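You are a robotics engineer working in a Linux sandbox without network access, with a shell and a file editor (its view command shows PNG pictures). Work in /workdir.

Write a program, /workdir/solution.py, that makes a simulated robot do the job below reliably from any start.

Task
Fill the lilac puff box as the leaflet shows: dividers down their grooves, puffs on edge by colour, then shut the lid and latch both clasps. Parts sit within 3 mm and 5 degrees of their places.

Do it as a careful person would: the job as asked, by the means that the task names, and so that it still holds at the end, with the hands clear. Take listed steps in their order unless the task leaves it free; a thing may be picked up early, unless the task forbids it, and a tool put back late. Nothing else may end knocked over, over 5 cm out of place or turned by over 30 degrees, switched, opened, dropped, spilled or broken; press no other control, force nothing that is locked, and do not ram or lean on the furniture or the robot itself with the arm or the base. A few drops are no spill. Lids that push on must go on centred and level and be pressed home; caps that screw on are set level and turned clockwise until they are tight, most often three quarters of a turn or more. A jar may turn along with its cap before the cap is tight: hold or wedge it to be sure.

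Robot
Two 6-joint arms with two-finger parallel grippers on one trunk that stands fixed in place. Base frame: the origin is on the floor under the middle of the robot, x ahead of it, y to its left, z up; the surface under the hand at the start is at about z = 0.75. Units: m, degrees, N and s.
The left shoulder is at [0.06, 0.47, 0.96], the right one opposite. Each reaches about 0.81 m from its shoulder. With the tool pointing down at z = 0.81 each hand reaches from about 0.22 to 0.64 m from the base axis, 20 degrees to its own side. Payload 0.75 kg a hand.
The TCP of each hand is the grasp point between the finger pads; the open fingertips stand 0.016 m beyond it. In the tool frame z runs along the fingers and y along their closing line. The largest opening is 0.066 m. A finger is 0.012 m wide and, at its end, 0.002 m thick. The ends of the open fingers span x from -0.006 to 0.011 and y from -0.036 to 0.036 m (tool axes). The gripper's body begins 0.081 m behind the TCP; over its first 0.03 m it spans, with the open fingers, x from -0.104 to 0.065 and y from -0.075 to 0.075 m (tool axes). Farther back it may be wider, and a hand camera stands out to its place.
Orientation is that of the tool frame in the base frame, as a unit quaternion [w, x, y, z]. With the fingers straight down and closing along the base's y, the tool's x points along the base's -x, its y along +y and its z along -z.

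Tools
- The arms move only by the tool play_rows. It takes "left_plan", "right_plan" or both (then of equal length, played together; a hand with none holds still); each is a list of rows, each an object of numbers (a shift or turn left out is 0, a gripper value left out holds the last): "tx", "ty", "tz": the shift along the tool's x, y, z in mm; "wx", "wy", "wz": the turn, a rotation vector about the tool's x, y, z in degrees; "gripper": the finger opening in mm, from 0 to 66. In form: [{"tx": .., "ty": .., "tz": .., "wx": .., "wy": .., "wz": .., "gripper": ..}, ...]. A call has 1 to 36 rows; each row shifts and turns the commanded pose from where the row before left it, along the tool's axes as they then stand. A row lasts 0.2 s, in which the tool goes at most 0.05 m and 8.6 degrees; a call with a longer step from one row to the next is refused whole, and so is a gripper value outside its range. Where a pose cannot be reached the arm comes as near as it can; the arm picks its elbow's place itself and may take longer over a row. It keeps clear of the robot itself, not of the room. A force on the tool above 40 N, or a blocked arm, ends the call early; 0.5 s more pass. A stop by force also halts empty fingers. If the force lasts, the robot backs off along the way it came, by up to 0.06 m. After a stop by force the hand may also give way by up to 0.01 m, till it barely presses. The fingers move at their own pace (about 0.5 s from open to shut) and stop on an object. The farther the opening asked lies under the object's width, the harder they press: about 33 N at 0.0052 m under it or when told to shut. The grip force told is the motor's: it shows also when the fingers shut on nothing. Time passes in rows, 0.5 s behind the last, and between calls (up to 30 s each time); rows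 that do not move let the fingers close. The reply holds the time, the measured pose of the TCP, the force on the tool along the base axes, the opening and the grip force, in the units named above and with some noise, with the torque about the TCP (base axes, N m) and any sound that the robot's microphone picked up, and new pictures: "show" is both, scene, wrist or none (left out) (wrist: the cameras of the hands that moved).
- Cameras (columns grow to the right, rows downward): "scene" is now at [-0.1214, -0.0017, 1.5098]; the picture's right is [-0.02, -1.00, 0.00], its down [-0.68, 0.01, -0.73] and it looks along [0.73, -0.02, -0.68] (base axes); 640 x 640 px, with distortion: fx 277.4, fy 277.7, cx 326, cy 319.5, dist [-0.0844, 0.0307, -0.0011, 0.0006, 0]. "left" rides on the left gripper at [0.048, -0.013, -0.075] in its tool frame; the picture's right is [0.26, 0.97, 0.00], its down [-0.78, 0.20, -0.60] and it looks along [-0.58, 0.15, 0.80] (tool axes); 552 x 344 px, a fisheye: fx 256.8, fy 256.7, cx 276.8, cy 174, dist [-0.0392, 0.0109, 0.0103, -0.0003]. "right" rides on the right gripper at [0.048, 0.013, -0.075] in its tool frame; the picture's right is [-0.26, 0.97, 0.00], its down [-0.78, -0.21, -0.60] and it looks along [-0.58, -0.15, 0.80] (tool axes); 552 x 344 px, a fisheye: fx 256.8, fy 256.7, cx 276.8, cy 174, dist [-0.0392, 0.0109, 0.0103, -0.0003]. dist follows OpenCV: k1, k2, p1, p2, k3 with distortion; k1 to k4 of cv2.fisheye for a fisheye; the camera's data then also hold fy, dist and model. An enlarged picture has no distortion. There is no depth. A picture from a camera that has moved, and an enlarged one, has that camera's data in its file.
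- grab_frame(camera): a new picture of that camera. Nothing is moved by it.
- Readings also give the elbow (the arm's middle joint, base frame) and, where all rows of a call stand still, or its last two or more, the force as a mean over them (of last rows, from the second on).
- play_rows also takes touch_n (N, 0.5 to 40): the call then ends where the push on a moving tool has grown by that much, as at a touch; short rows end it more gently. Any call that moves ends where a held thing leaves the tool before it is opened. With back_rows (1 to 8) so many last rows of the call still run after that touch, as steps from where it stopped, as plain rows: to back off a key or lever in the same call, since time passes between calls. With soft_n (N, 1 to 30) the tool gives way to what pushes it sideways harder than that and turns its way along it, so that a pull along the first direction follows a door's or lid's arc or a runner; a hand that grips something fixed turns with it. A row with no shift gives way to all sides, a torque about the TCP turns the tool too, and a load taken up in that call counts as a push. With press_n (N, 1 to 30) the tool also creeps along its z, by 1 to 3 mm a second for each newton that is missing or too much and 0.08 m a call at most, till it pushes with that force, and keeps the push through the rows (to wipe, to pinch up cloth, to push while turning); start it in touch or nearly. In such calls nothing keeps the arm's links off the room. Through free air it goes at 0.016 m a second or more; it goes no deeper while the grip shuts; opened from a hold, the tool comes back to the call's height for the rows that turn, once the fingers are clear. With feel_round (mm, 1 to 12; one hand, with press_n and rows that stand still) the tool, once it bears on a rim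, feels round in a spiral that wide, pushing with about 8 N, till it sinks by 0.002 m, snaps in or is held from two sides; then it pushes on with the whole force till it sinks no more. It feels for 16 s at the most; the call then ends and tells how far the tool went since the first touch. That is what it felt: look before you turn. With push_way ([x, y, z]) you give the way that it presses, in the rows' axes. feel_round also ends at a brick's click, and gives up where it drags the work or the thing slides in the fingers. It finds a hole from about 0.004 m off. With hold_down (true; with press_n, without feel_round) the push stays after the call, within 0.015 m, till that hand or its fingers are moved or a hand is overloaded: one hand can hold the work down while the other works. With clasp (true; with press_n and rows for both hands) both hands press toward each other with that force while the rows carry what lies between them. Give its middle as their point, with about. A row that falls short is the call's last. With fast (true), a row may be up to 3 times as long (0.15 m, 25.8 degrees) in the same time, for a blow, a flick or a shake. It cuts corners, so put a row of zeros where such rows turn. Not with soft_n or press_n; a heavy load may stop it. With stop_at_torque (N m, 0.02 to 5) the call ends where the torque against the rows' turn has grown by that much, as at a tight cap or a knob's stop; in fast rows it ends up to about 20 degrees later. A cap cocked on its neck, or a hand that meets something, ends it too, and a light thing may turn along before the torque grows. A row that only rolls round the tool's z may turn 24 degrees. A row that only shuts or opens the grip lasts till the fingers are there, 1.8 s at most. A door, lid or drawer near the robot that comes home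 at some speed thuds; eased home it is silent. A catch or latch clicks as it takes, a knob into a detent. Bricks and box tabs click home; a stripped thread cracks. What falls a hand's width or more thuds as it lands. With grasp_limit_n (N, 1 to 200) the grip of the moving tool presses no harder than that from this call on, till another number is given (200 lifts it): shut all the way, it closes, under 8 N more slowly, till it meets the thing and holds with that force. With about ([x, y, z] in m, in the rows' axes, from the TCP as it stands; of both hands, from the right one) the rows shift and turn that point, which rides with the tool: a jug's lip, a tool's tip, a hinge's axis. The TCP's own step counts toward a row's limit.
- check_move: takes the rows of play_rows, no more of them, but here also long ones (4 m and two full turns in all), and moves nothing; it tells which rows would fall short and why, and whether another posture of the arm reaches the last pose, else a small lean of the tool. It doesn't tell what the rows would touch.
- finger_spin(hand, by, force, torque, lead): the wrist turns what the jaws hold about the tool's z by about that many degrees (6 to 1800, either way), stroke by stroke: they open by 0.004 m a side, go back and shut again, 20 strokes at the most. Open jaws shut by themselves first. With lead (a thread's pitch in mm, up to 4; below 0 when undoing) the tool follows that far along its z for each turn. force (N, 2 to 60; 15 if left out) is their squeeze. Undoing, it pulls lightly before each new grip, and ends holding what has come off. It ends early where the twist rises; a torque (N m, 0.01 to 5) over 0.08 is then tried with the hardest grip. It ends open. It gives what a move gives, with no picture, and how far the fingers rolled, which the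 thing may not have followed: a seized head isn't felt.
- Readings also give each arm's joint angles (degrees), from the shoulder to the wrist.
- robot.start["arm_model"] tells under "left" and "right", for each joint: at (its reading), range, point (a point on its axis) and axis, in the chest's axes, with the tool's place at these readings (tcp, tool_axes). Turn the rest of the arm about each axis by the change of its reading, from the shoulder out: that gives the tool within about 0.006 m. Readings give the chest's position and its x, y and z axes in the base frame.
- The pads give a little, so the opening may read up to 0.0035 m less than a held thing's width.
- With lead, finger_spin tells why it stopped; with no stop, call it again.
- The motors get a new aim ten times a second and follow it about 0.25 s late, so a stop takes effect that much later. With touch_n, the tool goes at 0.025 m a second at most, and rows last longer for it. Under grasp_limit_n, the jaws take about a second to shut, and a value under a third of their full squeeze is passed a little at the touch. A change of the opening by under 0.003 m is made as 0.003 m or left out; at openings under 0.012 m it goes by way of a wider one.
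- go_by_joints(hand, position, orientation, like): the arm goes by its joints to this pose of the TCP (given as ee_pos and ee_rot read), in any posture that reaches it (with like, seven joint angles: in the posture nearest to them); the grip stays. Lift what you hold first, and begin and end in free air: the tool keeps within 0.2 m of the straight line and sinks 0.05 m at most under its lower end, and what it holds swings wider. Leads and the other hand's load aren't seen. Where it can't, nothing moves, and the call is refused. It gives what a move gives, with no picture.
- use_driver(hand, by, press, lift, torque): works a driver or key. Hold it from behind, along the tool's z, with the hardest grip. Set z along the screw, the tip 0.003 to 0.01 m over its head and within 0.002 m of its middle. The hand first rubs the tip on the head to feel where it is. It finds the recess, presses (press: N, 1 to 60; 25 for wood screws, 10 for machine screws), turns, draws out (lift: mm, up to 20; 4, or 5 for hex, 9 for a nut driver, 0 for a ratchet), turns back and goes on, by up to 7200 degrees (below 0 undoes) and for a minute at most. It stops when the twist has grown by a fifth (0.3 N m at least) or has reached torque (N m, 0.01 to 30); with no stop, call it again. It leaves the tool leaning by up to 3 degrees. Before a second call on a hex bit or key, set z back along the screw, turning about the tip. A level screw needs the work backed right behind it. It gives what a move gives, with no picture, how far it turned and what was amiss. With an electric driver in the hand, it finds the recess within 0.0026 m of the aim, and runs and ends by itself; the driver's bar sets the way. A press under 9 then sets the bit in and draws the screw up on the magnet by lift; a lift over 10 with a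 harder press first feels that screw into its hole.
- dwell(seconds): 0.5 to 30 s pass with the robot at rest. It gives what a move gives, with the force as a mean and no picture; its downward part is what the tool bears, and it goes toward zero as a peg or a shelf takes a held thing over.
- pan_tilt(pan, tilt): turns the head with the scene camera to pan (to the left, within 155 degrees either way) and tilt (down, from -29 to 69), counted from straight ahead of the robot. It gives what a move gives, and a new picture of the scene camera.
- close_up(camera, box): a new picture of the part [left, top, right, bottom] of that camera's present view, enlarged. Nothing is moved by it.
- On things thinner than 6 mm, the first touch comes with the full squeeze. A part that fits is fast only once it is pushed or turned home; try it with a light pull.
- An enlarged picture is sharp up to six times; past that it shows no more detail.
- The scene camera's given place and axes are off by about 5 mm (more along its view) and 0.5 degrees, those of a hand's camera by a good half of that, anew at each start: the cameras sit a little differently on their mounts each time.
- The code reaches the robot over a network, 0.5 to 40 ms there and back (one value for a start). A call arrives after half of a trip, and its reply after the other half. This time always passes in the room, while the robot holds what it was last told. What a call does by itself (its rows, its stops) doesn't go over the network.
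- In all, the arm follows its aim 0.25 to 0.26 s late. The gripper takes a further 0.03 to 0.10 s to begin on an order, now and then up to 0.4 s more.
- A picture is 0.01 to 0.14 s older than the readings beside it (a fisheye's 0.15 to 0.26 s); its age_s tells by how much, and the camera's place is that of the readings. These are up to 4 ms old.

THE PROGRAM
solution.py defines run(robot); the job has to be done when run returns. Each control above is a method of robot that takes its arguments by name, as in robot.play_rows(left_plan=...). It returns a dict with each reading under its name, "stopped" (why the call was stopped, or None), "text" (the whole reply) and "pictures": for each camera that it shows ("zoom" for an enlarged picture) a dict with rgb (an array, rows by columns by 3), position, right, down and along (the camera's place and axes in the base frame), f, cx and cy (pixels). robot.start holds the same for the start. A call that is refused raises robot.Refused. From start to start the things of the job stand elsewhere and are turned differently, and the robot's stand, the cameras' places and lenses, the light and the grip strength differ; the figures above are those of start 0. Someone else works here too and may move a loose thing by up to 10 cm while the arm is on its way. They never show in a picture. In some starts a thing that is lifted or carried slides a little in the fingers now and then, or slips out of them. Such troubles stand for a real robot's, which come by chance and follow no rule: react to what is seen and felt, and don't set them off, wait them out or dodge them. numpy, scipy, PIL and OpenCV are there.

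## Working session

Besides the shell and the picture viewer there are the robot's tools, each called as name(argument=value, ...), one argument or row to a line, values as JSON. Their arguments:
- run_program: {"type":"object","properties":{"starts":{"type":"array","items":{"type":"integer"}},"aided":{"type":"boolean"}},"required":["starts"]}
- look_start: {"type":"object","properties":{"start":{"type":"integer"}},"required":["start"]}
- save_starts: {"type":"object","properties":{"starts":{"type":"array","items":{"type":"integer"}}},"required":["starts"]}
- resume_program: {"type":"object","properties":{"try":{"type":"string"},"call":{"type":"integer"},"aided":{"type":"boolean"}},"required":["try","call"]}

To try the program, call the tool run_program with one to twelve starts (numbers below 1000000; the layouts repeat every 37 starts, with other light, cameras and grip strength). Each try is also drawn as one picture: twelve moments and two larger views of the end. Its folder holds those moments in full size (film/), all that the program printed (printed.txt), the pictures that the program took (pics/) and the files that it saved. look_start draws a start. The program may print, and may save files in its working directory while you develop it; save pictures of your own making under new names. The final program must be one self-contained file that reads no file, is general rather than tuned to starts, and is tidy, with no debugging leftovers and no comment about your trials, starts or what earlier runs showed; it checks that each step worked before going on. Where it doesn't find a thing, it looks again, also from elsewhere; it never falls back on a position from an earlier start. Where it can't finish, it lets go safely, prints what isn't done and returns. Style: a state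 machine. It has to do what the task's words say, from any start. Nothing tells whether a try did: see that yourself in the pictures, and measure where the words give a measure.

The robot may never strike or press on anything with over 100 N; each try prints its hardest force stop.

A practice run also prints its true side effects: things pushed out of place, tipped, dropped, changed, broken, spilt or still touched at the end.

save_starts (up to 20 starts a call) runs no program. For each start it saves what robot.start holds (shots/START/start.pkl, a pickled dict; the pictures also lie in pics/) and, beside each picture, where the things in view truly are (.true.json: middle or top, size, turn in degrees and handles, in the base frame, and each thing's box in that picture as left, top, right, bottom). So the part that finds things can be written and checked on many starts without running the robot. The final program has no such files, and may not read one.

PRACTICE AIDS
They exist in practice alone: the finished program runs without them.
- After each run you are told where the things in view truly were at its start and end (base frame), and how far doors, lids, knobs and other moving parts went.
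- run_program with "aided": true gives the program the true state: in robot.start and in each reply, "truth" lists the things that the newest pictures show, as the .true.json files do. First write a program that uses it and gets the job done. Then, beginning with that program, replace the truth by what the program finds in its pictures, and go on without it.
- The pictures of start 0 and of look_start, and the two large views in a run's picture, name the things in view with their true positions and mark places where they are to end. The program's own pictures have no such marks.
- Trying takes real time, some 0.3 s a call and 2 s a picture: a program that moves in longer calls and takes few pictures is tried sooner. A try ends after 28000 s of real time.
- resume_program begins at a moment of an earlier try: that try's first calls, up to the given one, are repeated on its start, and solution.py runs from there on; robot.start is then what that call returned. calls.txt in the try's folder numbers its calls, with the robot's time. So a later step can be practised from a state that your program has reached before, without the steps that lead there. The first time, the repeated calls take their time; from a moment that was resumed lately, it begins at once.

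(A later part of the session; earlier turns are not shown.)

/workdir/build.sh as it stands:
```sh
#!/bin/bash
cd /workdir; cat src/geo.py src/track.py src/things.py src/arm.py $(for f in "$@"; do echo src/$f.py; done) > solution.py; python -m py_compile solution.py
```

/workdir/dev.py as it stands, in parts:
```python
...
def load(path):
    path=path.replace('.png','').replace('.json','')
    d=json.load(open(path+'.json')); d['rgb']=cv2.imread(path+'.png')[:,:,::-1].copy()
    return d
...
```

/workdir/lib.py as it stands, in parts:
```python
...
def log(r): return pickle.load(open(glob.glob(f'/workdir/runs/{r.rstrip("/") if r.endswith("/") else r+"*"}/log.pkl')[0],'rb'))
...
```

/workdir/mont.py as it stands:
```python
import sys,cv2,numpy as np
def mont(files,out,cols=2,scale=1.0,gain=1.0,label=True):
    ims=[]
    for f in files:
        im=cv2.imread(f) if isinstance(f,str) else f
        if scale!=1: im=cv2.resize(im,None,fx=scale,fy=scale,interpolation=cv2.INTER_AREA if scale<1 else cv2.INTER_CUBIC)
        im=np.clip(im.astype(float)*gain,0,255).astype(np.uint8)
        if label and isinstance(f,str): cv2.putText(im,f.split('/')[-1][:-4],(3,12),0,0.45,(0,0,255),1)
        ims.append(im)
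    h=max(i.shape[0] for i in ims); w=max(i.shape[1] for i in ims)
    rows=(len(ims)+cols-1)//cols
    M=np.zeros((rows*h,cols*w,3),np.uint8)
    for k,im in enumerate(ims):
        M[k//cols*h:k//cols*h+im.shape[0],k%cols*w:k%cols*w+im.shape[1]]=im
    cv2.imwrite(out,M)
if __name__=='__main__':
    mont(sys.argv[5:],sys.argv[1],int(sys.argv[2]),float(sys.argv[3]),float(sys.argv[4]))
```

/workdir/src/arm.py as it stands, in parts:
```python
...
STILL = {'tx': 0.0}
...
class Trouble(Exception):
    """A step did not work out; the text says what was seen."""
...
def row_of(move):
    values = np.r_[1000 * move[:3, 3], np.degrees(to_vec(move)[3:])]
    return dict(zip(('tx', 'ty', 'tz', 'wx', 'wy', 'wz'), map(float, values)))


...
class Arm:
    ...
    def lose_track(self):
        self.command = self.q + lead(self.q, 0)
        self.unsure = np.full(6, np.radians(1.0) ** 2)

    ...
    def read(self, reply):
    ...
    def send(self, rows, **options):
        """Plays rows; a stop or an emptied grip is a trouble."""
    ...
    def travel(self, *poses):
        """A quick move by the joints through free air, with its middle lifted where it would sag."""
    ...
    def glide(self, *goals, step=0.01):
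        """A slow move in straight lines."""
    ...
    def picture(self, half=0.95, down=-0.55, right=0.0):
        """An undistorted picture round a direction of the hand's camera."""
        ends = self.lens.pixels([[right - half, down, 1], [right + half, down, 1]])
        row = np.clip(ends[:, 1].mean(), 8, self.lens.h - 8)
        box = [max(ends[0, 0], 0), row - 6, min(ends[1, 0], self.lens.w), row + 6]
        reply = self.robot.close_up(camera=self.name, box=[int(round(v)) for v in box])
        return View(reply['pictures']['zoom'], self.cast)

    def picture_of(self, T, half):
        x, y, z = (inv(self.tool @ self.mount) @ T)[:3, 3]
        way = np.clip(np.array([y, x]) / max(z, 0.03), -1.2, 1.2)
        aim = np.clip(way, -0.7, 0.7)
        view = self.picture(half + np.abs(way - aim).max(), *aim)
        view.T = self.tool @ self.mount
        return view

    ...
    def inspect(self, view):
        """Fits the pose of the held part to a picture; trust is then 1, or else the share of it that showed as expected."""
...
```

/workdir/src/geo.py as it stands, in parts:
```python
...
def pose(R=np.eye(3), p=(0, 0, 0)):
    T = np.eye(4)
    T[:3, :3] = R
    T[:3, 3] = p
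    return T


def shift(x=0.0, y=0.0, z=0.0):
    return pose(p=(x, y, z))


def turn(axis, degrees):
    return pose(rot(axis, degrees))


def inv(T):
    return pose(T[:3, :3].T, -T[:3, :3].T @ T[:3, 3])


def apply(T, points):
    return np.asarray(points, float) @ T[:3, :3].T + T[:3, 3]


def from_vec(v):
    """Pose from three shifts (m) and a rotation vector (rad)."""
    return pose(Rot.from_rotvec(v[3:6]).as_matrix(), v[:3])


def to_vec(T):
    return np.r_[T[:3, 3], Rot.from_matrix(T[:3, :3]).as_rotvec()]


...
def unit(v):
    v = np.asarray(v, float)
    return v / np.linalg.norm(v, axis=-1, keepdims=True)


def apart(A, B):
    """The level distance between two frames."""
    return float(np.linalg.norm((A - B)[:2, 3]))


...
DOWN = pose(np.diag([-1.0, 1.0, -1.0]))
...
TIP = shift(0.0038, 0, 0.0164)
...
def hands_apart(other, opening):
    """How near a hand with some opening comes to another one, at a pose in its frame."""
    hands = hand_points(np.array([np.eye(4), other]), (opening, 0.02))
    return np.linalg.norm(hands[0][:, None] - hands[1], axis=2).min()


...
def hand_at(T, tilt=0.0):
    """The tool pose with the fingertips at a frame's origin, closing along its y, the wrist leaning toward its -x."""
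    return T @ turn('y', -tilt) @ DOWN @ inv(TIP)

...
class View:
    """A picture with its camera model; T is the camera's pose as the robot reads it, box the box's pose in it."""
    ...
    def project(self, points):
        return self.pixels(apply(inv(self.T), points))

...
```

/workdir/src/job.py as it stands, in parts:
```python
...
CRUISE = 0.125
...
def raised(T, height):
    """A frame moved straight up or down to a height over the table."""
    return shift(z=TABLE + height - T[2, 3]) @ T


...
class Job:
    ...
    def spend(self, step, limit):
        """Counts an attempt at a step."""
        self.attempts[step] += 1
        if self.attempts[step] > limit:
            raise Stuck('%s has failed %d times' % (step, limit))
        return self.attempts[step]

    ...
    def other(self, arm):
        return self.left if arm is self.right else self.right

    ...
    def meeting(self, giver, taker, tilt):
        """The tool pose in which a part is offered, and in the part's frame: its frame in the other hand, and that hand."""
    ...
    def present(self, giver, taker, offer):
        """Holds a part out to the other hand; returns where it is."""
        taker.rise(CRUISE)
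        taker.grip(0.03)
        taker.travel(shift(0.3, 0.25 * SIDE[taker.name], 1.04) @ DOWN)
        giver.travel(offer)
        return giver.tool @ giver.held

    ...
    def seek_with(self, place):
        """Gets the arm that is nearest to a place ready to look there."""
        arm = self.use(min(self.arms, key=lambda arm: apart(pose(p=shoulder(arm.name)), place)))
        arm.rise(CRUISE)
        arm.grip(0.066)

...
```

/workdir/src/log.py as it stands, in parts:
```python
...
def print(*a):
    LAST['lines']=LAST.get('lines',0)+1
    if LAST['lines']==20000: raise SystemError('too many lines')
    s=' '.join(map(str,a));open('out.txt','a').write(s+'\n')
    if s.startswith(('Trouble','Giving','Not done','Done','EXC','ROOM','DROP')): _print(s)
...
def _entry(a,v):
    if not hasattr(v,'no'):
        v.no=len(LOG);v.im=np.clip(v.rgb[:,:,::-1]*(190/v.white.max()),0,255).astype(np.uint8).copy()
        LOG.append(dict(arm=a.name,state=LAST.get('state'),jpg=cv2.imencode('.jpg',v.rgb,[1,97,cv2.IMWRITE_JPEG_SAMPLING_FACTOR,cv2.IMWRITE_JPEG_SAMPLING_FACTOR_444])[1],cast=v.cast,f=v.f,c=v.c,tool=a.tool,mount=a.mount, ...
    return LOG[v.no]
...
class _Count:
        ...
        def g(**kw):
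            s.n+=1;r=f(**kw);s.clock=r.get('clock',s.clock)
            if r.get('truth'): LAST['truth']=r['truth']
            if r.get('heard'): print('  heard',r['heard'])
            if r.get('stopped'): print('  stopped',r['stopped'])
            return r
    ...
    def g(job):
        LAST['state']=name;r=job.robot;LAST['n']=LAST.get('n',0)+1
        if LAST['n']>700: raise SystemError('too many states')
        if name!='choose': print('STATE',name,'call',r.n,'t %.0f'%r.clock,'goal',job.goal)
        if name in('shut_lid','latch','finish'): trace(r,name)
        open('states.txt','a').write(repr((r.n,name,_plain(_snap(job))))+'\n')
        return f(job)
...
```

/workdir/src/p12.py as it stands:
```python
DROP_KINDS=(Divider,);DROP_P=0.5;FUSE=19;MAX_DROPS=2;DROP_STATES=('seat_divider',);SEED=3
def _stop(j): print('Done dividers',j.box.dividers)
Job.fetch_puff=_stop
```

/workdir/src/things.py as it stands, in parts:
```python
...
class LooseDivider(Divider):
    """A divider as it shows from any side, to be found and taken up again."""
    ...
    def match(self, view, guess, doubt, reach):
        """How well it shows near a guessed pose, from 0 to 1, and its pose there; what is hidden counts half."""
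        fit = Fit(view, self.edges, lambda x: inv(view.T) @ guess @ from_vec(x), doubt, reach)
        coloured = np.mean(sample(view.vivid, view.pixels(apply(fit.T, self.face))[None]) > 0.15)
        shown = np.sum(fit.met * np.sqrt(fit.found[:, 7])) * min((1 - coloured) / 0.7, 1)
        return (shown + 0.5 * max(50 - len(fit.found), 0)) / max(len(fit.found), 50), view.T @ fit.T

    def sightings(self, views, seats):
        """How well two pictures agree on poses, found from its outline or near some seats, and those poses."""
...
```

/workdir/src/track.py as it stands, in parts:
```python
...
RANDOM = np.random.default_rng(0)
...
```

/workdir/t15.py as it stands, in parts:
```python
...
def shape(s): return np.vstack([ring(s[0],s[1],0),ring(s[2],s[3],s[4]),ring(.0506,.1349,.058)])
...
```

View /workdir/v/m.jpg

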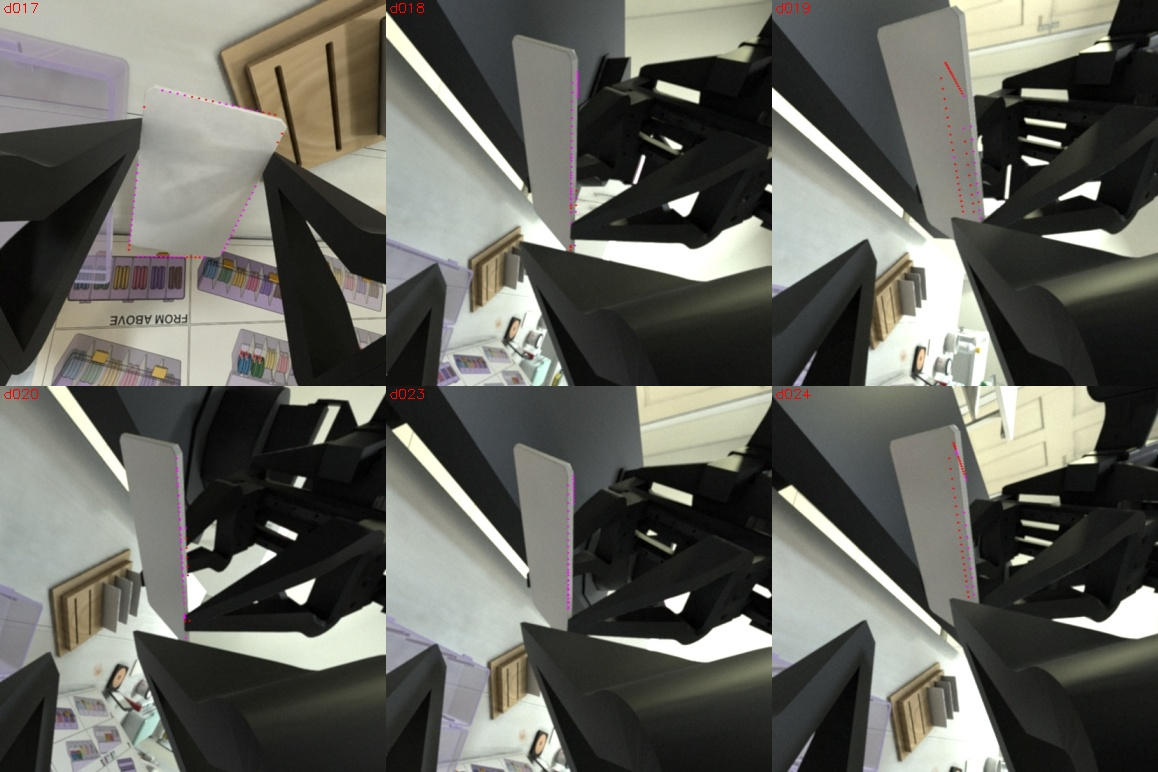

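```bash
cd /workdir && cat lib.py | head -40; cat > t67.py <<'EOF'
import pickle,sys,glob
src=''.join(open('src/%s.py'%n).read() for n in('geo','track','things','arm'));exec(src)
np.set_printoptions(precision=1,suppress=True,linewidth=200)
from mont import mont
def fmt(T): v=to_vec(T);return '%s %s'%((v[:3]*1000).round(1),np.degrees(v[3:]).round(1))
ims=[]
for run in sys.argv[1:]:
  for n,e in enumerate(pickle.load(open('runs/%s/log.pkl'%run,'rb'))):
    if 'matches' in e and e['state']=='pass_divider':
        T,(g,doubt,reach),q0,P0=e['matches'][0]
        if reach<20: g=last
        v=View(dict(rgb=cv2.imdecode(e['jpg'],1),right=T[:3,0],down=T[:3,1],along=T[:3,2],position=T[:3,3],f=e['f'][0],cx=e['c'][0],cy=e['c'][1]),e['cast'])
        v.hidden=np.zeros(v.rgb.shape[:2],bool)
        R=[LooseDivider().match(v,g,doubt,reach) for _ in range(3)];q,P=max(R,key=lambda r:r[0]);last=P
        print(run,n,'%.2f ->'%q0,['%.2f'%r[0] for r in R],fmt(inv(g)@P))
        im=v.rgb[:,:,::-1].copy();cv2.polylines(im,[np.rint(v.project(apply(P,LooseDivider.corners))).astype(np.int32)],True,(255,0,255),1,cv2.LINE_AA);ims.append(im)
mont(ims,'v/m.jpg',6,0.4)
EOF
python t67.py 050_start12 050_start4 050_start3 050_start15
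```

```text
from dev import *
for f in('geo','track','things','arm','job'):exec(open(f'/workdir/src/{f}.py').read())
from mont import mont
np.set_printoptions(precision=2)
def logview(e,cast=None):
    rgb=e['rgb'] if 'rgb' in e else cv2.imdecode(e['jpg'],1)
    return View(dict(rgb=rgb,right=[1,0,0],down=[0,1,0],along=[0,0,1],position=[0,0,0],f=e['f'][0],cx=e['c'][0],cy=e['c'][1]),e.get('cast',cast))
def fmt(T): v=to_vec(T);return '%s %s'%((v[:3]*1000).round(1),np.degrees(v[3:]).round(1))
def fake(e):
    a=Arm.__new__(Arm);a.name=e['arm'];a.q=e['q'];a.base=e.get('base',np.eye(4));a.offset=e['offset'];a.mount=e['mount'];a.cast=e.get('cast');a.width=e['width'];a.offsets={'box':0,'rack':0,'tray':0};a.held=e.get('held0');a.part=None;return a
def log(r): return pickle.load(open(glob.glob(f'/workdir/runs/{r.rstrip("/") if r.endswith("/") else r+"*"}/log.pkl')[0],'rb'))
def zoom(v,P,r=40,s=5,lines=(),gain=None):
    u=v.pixels(P);x0,y0=int(u[0])-r,int(u[1])-r
    im=np.clip(v.rgb[:,:,::-1]*(gain or 200/v.white.max()),0,255).astype(np.uint8)
    M=np.float32([[s,0,-x0*s+(s-1)/2],[0,s,-y0*s+(s-1)/2]]);o=cv2.warpAffine(im,M,(2*r*s,2*r*s),flags=cv2.INTER_CUBIC)
    for L,c in lines:
        for p in v.pixels(L):
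            q=M@[*p,1]
            if abs(q).max()<3000: cv2.circle(o,(int(q[0]*16),int(q[1]*16)),18,c,-1,cv2.LINE_AA,4)
    return o
def scatter(x,y,cols,title='',size=(520,400)):
    im=np.full((size[1],size[0],3),255,np.uint8);x0,x1,y0,y1=x.min(),x.max(),y.min(),y.max()
    X=lambda v:int(40+(v-x0)/(x1-x0)*(size[0]-50));Y=lambda v:int(size[1]-20-(v-y0)/(y1-y0)*(size[1]-40))
    for lo,hi,ax in((x0,x1,0),(y0,y1,1)):
        st=min(s for s in(.001,.002,.005,.01,.02,.05,.1,.2,.5,1,2,5,10,20,50) if (hi-lo)/s<9)
        for v in np.arange(np.ceil(lo/st)*st,hi,st):
            cv2.line(im,*(((X(v),0),(X(v),size[1]-15)) if ax==0 else((35,Y(v)),(size[0],Y(v)))),(220,220,220));cv2.putText(im,'%g'%round(v,3),(X(v)-12,size[1]-3) if ax==0 else(0,Y(v)),0,0.38,(0,0,0))
    for a,b,c in zip(x,y,cols): cv2.circle(im,(X(a),Y(b)),2,c,-1)
    cv2.putText(im,title,(50,12),0,0.5,(0,0,0));return im
050_start12 18 0.76 -> ['0.55', '0.45', '0.42'] [-2.3 -7.3  5.2] [ 0.1  9.  -3.5]
050_start12 19 0.17 -> ['0.39', '0.36', '0.40'] [ 2.5 -0.2  1.8] [-3.3 -0.   2.9]
050_start12 20 0.74 -> ['0.40', '0.46', '0.77'] [  4.9  -2.  -19.3] [-13.1  -9.2   2.7]
050_start12 21 0.31 -> ['0.40', '0.29', '0.29'] [ 1.9 -1.3  2.3] [1.4 3.8 0.9]
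050_start12 22 0.54 -> ['0.50', '0.56', '0.51'] [ 0.8 -7.3 -0.6] [ -2.1 -14.4   3.2]
050_start12 23 0.81 -> ['0.54', '0.41', '0.46'] [-13.5  -7.   -5.2] [ -2.  -24.1   5.4]
050_start12 24 0.32 -> ['0.32', '0.38', '0.33'] [-0.   1.9 -3.3] [-0.4  1.1 -4.1]
050_start4 22 0.91 -> ['0.70', '0.68', '0.47'] [-0.9 -0.   2.9] [-3.   0.3 -2.9]
050_start4 23 0.76 -> ['0.61', '0.62', '0.63'] [ 0.3 -0.1 -6.4] [0.8 0.3 0.5]
050_start4 25 0.70 -> ['0.50', '0.57', '0.54'] [-5.8 -1.1 -2.3] [ 0.7 -3.8 -3.8]
050_start4 26 0.97 -> ['0.59', '0.61', '0.54'] [-3.6  3.2 -5.6] [1.2 2.2 3. ]
050_start3 27 0.94 -> ['0.81', '0.71', '0.72'] [2.9 2.  4.4] [-1.  -0.  -1.7]
050_start3 28 0.91 -> ['0.78', '0.70', '0.69'] [-1.3 -0.1 -1.2] [ 0.5 -0.6  0.2]
050_start3 30 0.83 -> ['0.80', '0.76', '0.73'] [-1.8 -3.2 -0.7] [-0.3 -0.6 -3. ]
050_start3 31 0.88 -> ['0.88', '0.88', '0.88'] [-0.4  1.1 -2.4] [-0.   0.1 -0. ]
050_start15 8 0.90 -> ['0.72', '0.77', '0.77'] [-0.9  1.5  5.3] [ 0.1  1.  -1.4]
050_start15 9 0.75 -> ['0.56', '0.57', '0.30'] [ 2.6 -2.   1.4] [ 0.9 -3.6  1.5]
```

View /workdir/v/m.jpg

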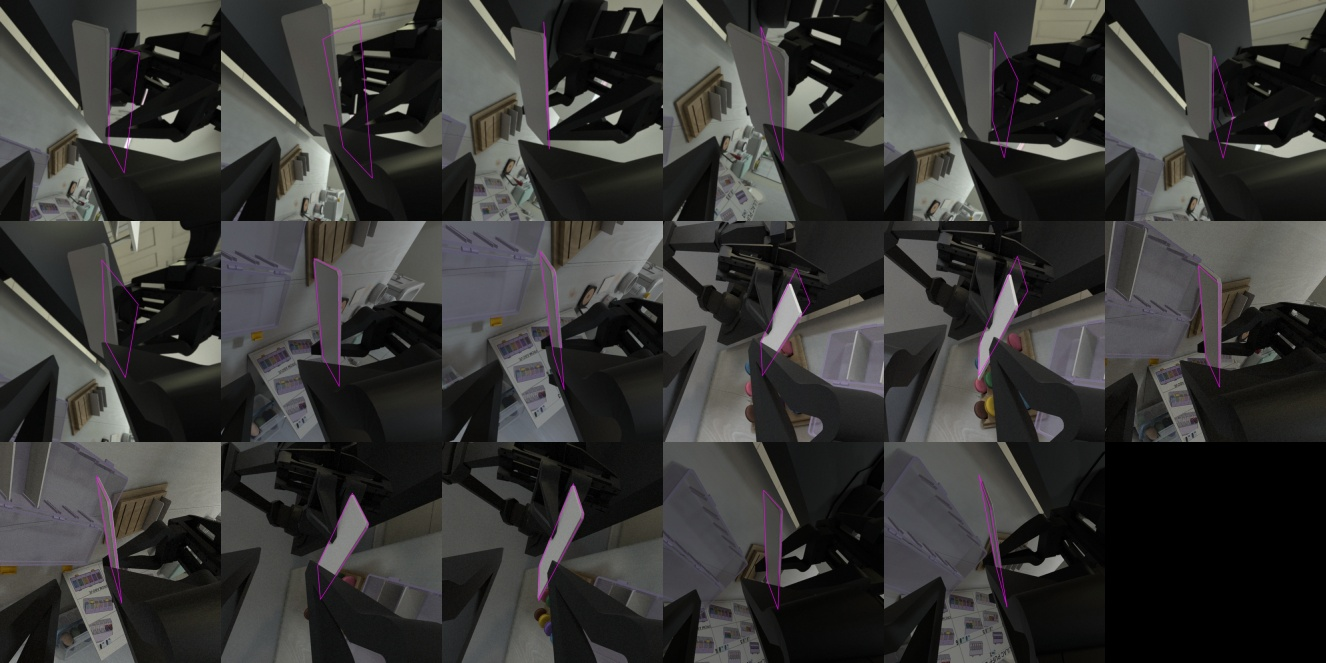

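```bash
cd /workdir && python - <<'EOF'
s=open('t67.py').read()
s=s.replace("if reach<20: g=last","if reach<20: continue")
s=s.replace("v.hidden=np.zeros(v.rgb.shape[:2],bool)","""if MODE: 
            v.hidden=np.zeros(v.rgb.shape[:2],bool)""")
s=s.replace("R=[LooseDivider().match(v,g,doubt,reach) for _ in range(3)]","R=[LooseDivider().match(v,g@shift(0,d,0),np.r_[0.005,0.004,0.005,np.radians([3,3,3])],22) for d in np.arange(-0.024,0.025,0.008)]")
s=s.replace("ims=[]\nfor run in sys.argv[1:]:","ims=[]\nfor MODE in (0,1):\n for run in sys.argv[1:]:")
s=s.replace("mont(ims,'v/m.jpg',6,0.4)","mont(ims,'v/m.jpg',9,0.28)")
open('t67.py','w').write(s)
EOF
python t67.py 050_start12 050_start4 050_start3 050_start15
```

```text
050_start12 18 0.76 -> ['0.39', '0.52', '0.52', '0.58', '0.35', '0.22', '0.34'] [ 0.3 -6.2  4.4] [ 3.4 -0.2 -0.8]
050_start12 20 0.74 -> ['0.43', '0.37', '0.49', '0.59', '0.31', '0.31', '0.41'] [-1.1 -2.1  0.5] [-3.7  0.5  1.7]
050_start12 22 0.54 -> ['0.43', '0.43', '0.46', '0.60', '0.27', '0.26', '0.26'] [-1.  -4.1  1.9] [-1.   0.1 -0.9]
050_start12 23 0.81 -> ['0.37', '0.47', '0.49', '0.66', '0.29', '0.26', '0.39'] [-8.5 -2.6  3.6] [ 0.1  1.2 -1.2]
050_start4 22 0.91 -> ['0.51', '0.60', '0.55', '0.90', '0.77', '0.31', '0.24'] [-0.1  1.1 -1.6] [-2.3  0.7 -2.6]
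050_start4 25 0.70 -> ['0.45', '0.29', '0.70', '0.71', '0.68', '0.37', '0.37'] [-0.2 -0.3 -5.2] [ 1.8  1.6 -1.3]
050_start3 27 0.94 -> ['0.43', '0.56', '0.58', '0.95', '0.94', '0.39', '0.37'] [0.3 2.9 0.8] [-0.4  1.2 -1.3]
050_start3 30 0.83 -> ['0.60', '0.31', '0.75', '0.80', '0.57', '0.47', '0.65'] [-0.2 -1.9 -3.7] [ 0.3 -0.2 -2.9]
050_start15 8 0.90 -> ['0.44', '0.52', '0.60', '0.92', '0.72', '0.42', '0.20'] [-6.2 -0.2 -2.4] [ 0.9 -0.4 -1. ]
050_start12 18 0.76 -> ['0.43', '0.39', '0.39', '0.55', '0.40', '0.32', '0.49'] [ 0.8 -4.8  7.6] [-3.8  3.6 -1.6]
050_start12 20 0.74 -> ['0.41', '0.35', '0.48', '0.44', '0.38', '0.34', '0.48'] [-0.3 29.1 -6.3] [-1.2  7.9 -3.6]
050_start12 22 0.54 -> ['0.45', '0.41', '0.50', '0.44', '0.30', '0.45', '0.38'] [-7.7 -9.2 -2.3] [ 1.4  1.1 -0.8]
050_start12 23 0.81 -> ['0.46', '0.41', '0.54', '0.57', '0.49', '0.51', '0.39'] [-3.6 -3.5 -2.3] [-7.6  0.2 -0.7]
050_start4 22 0.91 -> ['0.48', '0.49', '0.33', '0.71', '0.73', '0.42', '0.39'] [-1.   2.4 -6.3] [-1.7  1.2 -2.4]
050_start4 25 0.70 -> ['0.44', '0.37', '0.60', '0.63', '0.47', '0.46', '0.43'] [-5.4 -1.4 -1.6] [ 0.5 -3.3 -3.6]
050_start3 27 0.94 -> ['0.47', '0.58', '0.62', '0.79', '0.82', '0.34', '0.47'] [ 1.7  3.2 -0.6] [-0.3  0.6 -1.6]
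050_start3 30 0.83 -> ['0.61', '0.52', '0.81', '0.80', '0.47', '0.59', '0.50'] [-1.1 -4.3  1.7] [-0.8 -1.  -3.1]
050_start15 8 0.90 -> ['0.50', '0.59', '0.53', '0.76', '0.43', '0.46', '0.26'] [-0.9  1.4  5.2] [ 0.2  1.  -1.3]
```

View /workdir/v/m.jpg

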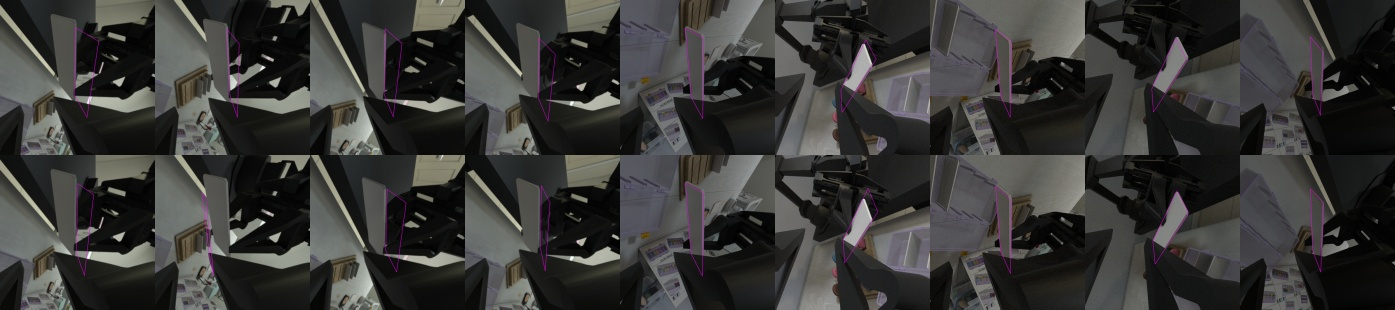

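```bash
cd /workdir && cat > t68.py <<'EOF'
import pickle,sys,glob
src=''.join(open('src/%s.py'%n).read() for n in('geo','track','things','arm'));exec(src)
np.set_printoptions(precision=1,suppress=True,linewidth=200)
from mont import mont
def fmt(T): v=to_vec(T);return '%s %s'%((v[:3]*1000).round(1),np.degrees(v[3:]).round(1))
ims=[]
for run,n in(('050_start12',18),('050_start12',23),('050_start4',22)):
        e=pickle.load(open('runs/%s/log.pkl'%run,'rb'))[n]
        T,(g,doubt,reach),q0,P0=e['matches'][0]
        v=View(dict(rgb=cv2.imdecode(e['jpg'],1),right=T[:3,0],down=T[:3,1],along=T[:3,2],position=T[:3,3],f=e['f'][0],cx=e['c'][0],cy=e['c'][1]),e['cast'])
        print(np.degrees(e['q']),np.degrees(e['offset']),fmt(inv(g)@e['tool']@TIP@DOWN),v.f,v.c)
        im=cv2.convertScaleAbs(v.rgb[:,:,::-1].copy(),alpha=1.6);uv=np.rint(v.project(apply(g,LooseDivider.corners))).astype(np.int32);cv2.polylines(im,[uv],True,(255,0,255),1,cv2.LINE_AA);ims.append(im)
mont(ims,'v/m.jpg',3,0.8)
EOF
python t68.py
```

```text
[ 29.1  23.4  83.7  52.   82.3 -33.1] [0. 0. 0. 0. 0. 0.] [19.3 49.6 58.2] [ -21.8    0.3 -178.5] [387.7 387.7] [140.6 435.6]
[ 32.7  37.1  57.1  46.1  95.4 -17.2] [0. 0. 0. 0. 0. 0.] [21.9 49.5 57.3] [ -22.     0.2 -178.6] [389.8 389.8] [140.7 428.4]
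[49.8 12.  96.7 31.  26.   5.7] [0. 0. 0. 0. 0. 0.] [-15.1  49.2 -56.7] [178.6  -0.1 -21.8] [387. 387.] [136.9 460.1]
```

View /workdir/v/m.jpg

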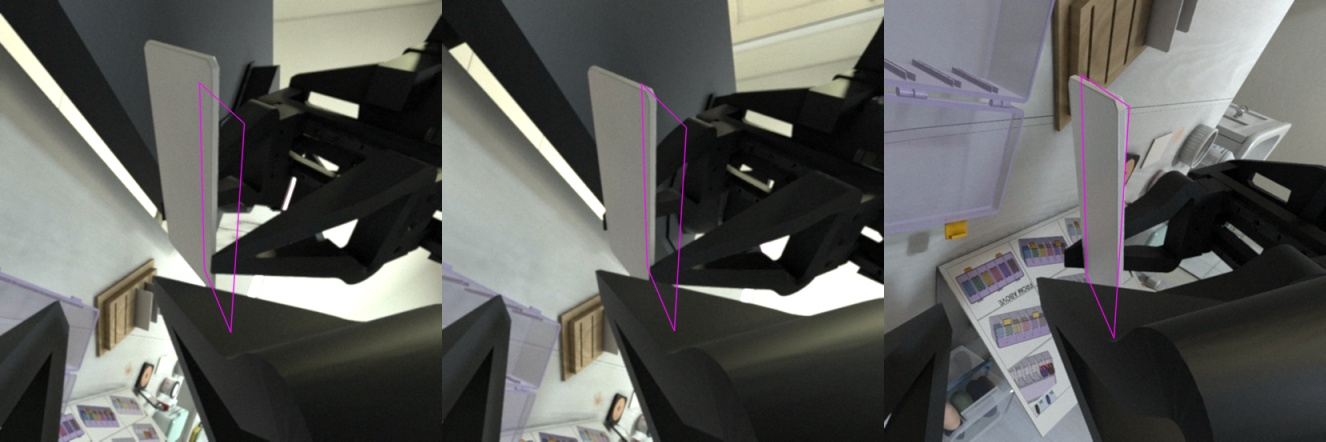

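```bash
cd /workdir && python - <<'EOF'
s=open('t67.py').read()
s=s.replace("R=[LooseDivider().match(v,g@shift(0,d,0),np.r_[0.005,0.004,0.005,np.radians([3,3,3])],22) for d in np.arange(-0.024,0.025,0.008)]","D=LooseDivider.doubt;R=sorted([LooseDivider().match(v,g@from_vec(RANDOM.normal(size=6)*np.r_[0.007,0.011,0.007,np.radians([4,4,4])]),0.7*D,18) for _ in range(60)],key=lambda r:-r[0])[:5]")
s=s.replace("im=v.rgb[:,:,::-1].copy()","im=cv2.convertScaleAbs(v.rgb[:,:,::-1].copy(),alpha=1.6)").replace("(255,0,255),1,","(255,0,255),2,")
open('t67.py','w').write(s)
EOF
time python t67.py 050_start12 050_start4 050_start3 050_start15
```

```text
050_start12 18 0.76 -> ['0.80', '0.60', '0.59', '0.59', '0.59'] [-3.1 -0.1 -5.6] [-15.   -8.6   0.3]
050_start12 20 0.74 -> ['0.75', '0.71', '0.69', '0.64', '0.64'] [ 7.5  1.6 -4.5] [-13.1  -0.9   1.8]
050_start12 22 0.54 -> ['0.61', '0.61', '0.60', '0.60', '0.59'] [  0.1 -10.1 -17.8] [ 0.5 -4.1  0.2]
050_start12 23 0.81 -> ['0.81', '0.73', '0.68', '0.67', '0.67'] [-6.4  3.7  1.4] [-14.3  -5.1  -0.3]
050_start4 22 0.91 -> ['0.93', '0.92', '0.83', '0.77', '0.75'] [-0.4 -0.6  5.3] [-3.2  0.2 -2.8]
050_start4 25 0.70 -> ['0.85', '0.79', '0.74', '0.73', '0.73'] [11.5 -5.3  5. ] [-0.1 -2.3 -3. ]
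050_start3 27 0.94 -> ['0.96', '0.96', '0.94', '0.94', '0.94'] [-0.8  4.1 -3.9] [ 0.2  1.7 -1.2]
050_start3 30 0.83 -> ['0.83', '0.82', '0.81', '0.81', '0.80'] [-0.2 -1.9 -3.7] [ 0.3 -0.2 -2.8]
050_start15 8 0.90 -> ['0.93', '0.91', '0.90', '0.90', '0.90'] [-6.4 -0.4 -3. ] [ 1.  -0.5 -1. ]
050_start12 18 0.76 -> ['0.64', '0.60', '0.57', '0.55', '0.54'] [15.3 10.7 -9.9] [15.5 -6.1  1.5]
050_start12 20 0.74 -> ['0.73', '0.59', '0.57', '0.56', '0.55'] [  5.   -1.4 -16.8] [-13.1  -7.4   2.5]
050_start12 22 0.54 -> ['0.74', '0.74', '0.68', '0.61', '0.59'] [13.1 16.1 14.6] [10.1 -0.5 -1. ]
050_start12 23 0.81 -> ['0.88', '0.61', '0.61', '0.60', '0.59'] [  8.1  12.5 -14.8] [13.7 -2.  -0.1]
050_start4 22 0.91 -> ['0.74', '0.73', '0.73', '0.72', '0.72'] [-1.   2.4 -6.2] [-1.7  1.2 -2.4]
050_start4 25 0.70 -> ['0.71', '0.68', '0.67', '0.64', '0.64'] [ 7.8 -5.6  6. ] [-1.  -3.3 -4.2]
050_start3 27 0.94 -> ['0.82', '0.82', '0.80', '0.80', '0.79'] [2.9 2.  4.3] [-0.9 -0.  -1.7]
050_start3 30 0.83 -> ['0.81', '0.81', '0.80', '0.80', '0.80'] [ 0.9 -7.9  9.3] [-2.5 -2.1 -3.8]
050_start15 8 0.90 -> ['0.79', '0.77', '0.75', '0.75', '0.73'] [-0.9  1.5  5.3] [ 0.1  1.  -1.4]
real	0m59.763s
user	1m35.868s
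sys	0m0.233s
```

View /workdir/v/m.jpg

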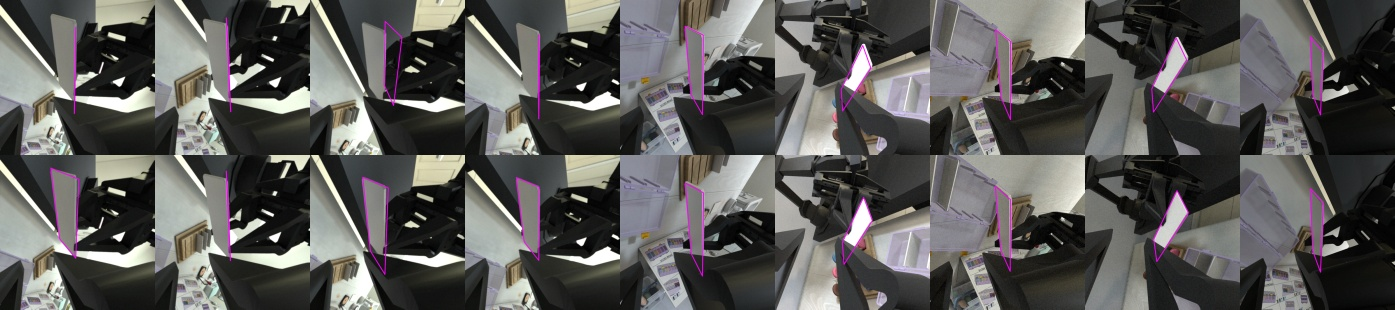

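```bash
cd /workdir && for f in $(grep -l "    grip " runs/04*/out.txt runs/03[5-9]*/out.txt); do awk -v f=$f '/^    grip /{g=$2;o=$3} /^    width/{printf "%s/%s/%.0f ", g,o,$2*1000; g=""} /^Trouble: the .* arm/{if(g!="")printf "%s/%s/STOP ", g,o; g=""}' $f; done | tr ' ' '\n' | sort -n | awk -F/ '$1>12' | tr '\n' ' '; echo; for f in $(grep -l "    grip " runs/04*/out.txt runs/03[5-9]*/out.txt); do grep -c "^    width" $f; done | paste -sd+ | bc
```

```text
20.5/59.3/46 bash: bc: command not found
```

```bash
cd /workdir && cat > ed.py <<'EOF'
class Ed:
    def __init__(s,p): s.p='/workdir/src/%s.py'%p;s.s=open(s.p).read()
    def __enter__(s): return s
    def __exit__(s,t,*a):
        if t is None: open(s.p,'w').write(s.s)
    def rep(s,a,b,n=1):
        assert s.s.count(a)==n,(s.s.count(a),a)
        s.s=s.s.replace(a,b)
    def between(s,a,b,new):
        i=s.s.index(a);j=s.s.index(b,i);s.s=s.s[:i]+new+s.s[j:]
EOF
python - <<'EOF'
from ed import Ed
with Ed('things') as e:
    e.rep('''    def clearance(self, P):''','''    def in_the_air(self, view, guess):
        """Its pose near a rough guess, before dark parts of the robot too, or None; a fit edge on tells nothing."""
        view.hidden = np.zeros((view.h, view.w), bool)
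        starts = [guess @ from_vec(RANDOM.normal(size=6) * self.doubt * (1.4, 2.7, 1.4, 0.8, 0.6, 0.6)) for _ in range(80)]
        found = [self.match(view, start, 0.7 * self.doubt, 18) for start in starts]
        quality, P = max(found, key=lambda fit: fit[0] * (abs(unit((inv(fit[1]) @ view.T)[:3, 3])[1]) > 0.12))
        return P if quality > 0.62 else None

    def clearance(self, P):''')
with Ed('arm') as e:
    e.rep('''class Strayed(Trouble):''','''class OutOfReach(Trouble):
    """A move was not begun, because the joints don't allow it."""


class Strayed(Trouble):''')
    e.rep("raise Trouble('the %s arm cannot reach","raise OutOfReach('the %s arm cannot reach")
    e.rep('''                with suppress(Trouble):
                    path.append(''','''                with suppress(OutOfReach):
                    path.append(''')
    e.rep('''    def rise(self, height):''','''    def withdraw(self, goal):
        """Goes straight toward a goal, as far as the arm can."""
        try:
            self.glide(goal, step=0.02)
        except OutOfReach:
            self.send([row_of(pose(p=(inv(self.tool) @ goal)[:3, 3] / 10))] * 10 + [STILL] * 2)
            self.lose_track()

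    def rise(self, height):''')
    e.rep('''            self.glide(goal, step=0.02)

    def off_by''','''            self.withdraw(goal)

    def off_by''')
with Ed('job') as e:
    e.rep("                arm.glide(arm.tool @ shift(z=-0.07))\n","                arm.withdraw(arm.tool @ shift(z=-0.07))\n")
    e.rep("        arm.glide(arm.tool @ shift(z=-0.06))\n","        arm.withdraw(arm.tool @ shift(z=-0.06))\n")
    e.rep("""            return stand.pose @ shift(*stand.slots[way[0]]) @ shift(z=height) @ turn('y', way[1]) @ inv(arm.held)
""","""            over = stand.pose @ shift(*stand.slots[way[0]]) @ shift(z=height) @ turn('y', way[1])
            return over @ inv(arm.held) if arm.held[2, 2] < -0.5 else hand_at(over @ shift(z=0.025))
""")
    e.between("        giver, taker, loose = self.arm, self.other(self.arm), LooseDivider()","        taker.glide(P @ grip @ shift(z=-0.035)",'''        giver, taker = self.arm, self.other(self.arm)
        self.spend('handing over a divider', 10)
        giver.rise(CRUISE)
        offer, spin, grip = self.meeting(giver, taker, 14)
        beside = max((grip @ shift(0, y, -0.05) for y in (-0.05, 0.05)), key=lambda T: hands_apart(giver.held @ T, giver.width))
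        P = self.present(giver, taker, offer)
        taker.travel(P @ grip @ shift(z=-0.1), P @ beside)
        P = LooseDivider().in_the_air(taker.picture_of(P, 0.7), P)
        if P is None:
            raise Trouble('the offered divider does not show')
        log('    offered', fmt(inv(giver.tool @ giver.held) @ P))
''')
    e.between("        self.spend('fetching back a divider', 16)","        self.seek_with(centre)",'''        self.spend('fetching back a divider', 12)
        spread = 0.06 * (len(stray.searched) % 3 > 0)
        centre, views = raised(shift(*RANDOM.normal(size=2) * spread) @ stray.place, 0.02), []
''')
    e.between("        found = [(quality - 0.4 * apart(P, stray.place), P)","        for seat, filled, k in seats:\n            off",'''        found = [(quality - 0.8 * apart(P, stray.place) - 0.1 * sum(apart(P, Q) < 0.015 for Q in stray.searched), P)
                 for quality, P in LooseDivider().sightings(views, free)
                 if quality > 0.75 and all(k not in filled or np.linalg.norm((P - seat)[:3, 3]) > 0.014 for seat, filled, k in seats)]
        if not found:
            stray.searched.append(centre)
            return self.choose
        P = stray.place = max(found, key=lambda sighting: sighting[0])[1]
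        log('    stray', fmt(inv(box.pose) @ P), box.pose[:3, :3].T @ P[:3, 1])
        stray.searched.append(P)
''')
    e.rep("""        loose = stray.part

        def look""","""        loose = stray.part = LooseDivider()

        def look""")
    e.between("        if arm.part and arm.by_rim:\n            quality, P = loose.match","            arm.inspect(arm.picture())\n        return self.choose\n\n    # ----","        if arm.part and not arm.by_rim:\n")
    e.rep("""        best = min(best, key=lambda way: way[0])
        log(""","""        best = min(best, key=lambda way: way[0], default=(np.inf,))
        if best[0] > 50:
            raise Trouble('the fingers have no room round the %s' % part.name)
        log(""")
with Ed('log') as e:
    e.rep("""    if 'job' in LAST and LAST['state']!='find_divider':
        a=LAST['job'].arm if LAST['state']!='pass_divider' else LAST['job'].other(LAST['job'].arm)
""","""    if 'job' in LAST and LAST['state']=='pick_divider':
        a=LAST['job'].arm
""")
    e.rep("_si=LooseDivider.sightings","""_ia=LooseDivider.in_the_air
def _air(part,v,g):
    P=_ia(part,v,g);_entry(LAST['job'].other(LAST['job'].arm),v).update(camera=v.T,guess=g)
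    for Q,c in((g,(0,200,255)),(P,(255,0,255))):
        if Q is not None: cv2.polylines(v.im,[np.rint(v.project(apply(Q,part.corners)).clip(-3000,3000)).astype(np.int32)],True,c,1,cv2.LINE_AA)
    cv2.imwrite('d%03d.jpg'%v.no,v.im);print('  %d    air'%v.no);return P
LooseDivider.in_the_air=_air
_si=LooseDivider.sightings""")
EOF
sed -i 's/SEED=3/SEED=4/' src/p12.py; ./build.sh job log p8 p12; grep -n "def pick_divider" -A24 src/job.py
```

```text
884:    def pick_divider(self):
885-        stray, arm = self.strays[0], self.arm
886-        loose = stray.part = LooseDivider()
887-
888-        def look():
889-            quality, P = loose.match(self.view_of(stray.place, 0.8), stray.place, 0.4 * loose.doubt, 14)
890-            log('    stray %.2f' % quality, fmt(inv(stray.place) @ P))
891-            if quality > 0.65:
892-                stray.place = P
893-
894-        opening = self.reach_for(stray, look)
895-        if opening > WIDE:
896-            arm.take_by_edges(loose, stray.place)
897-        else:
898-            arm.take(Divider(), stray.place @ turn('x', 180 * (stray.place[:3, 2] @ arm.tool[:3, 2] > 0)))
899-        self.draw_back(opening)
900-        if arm.part and not arm.by_rim:
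901-            arm.inspect(arm.picture())
902-        return self.choose
903-
904-    # ------------------------------------------------------------ states: lid and clasps
905-
906-    def lid_sweep(self, arm, tilt, first, last):
907-        """Tool poses that go down beside the open lid's end, under it, and with it over its top."""
908-        side = SIDE[arm.name]
```

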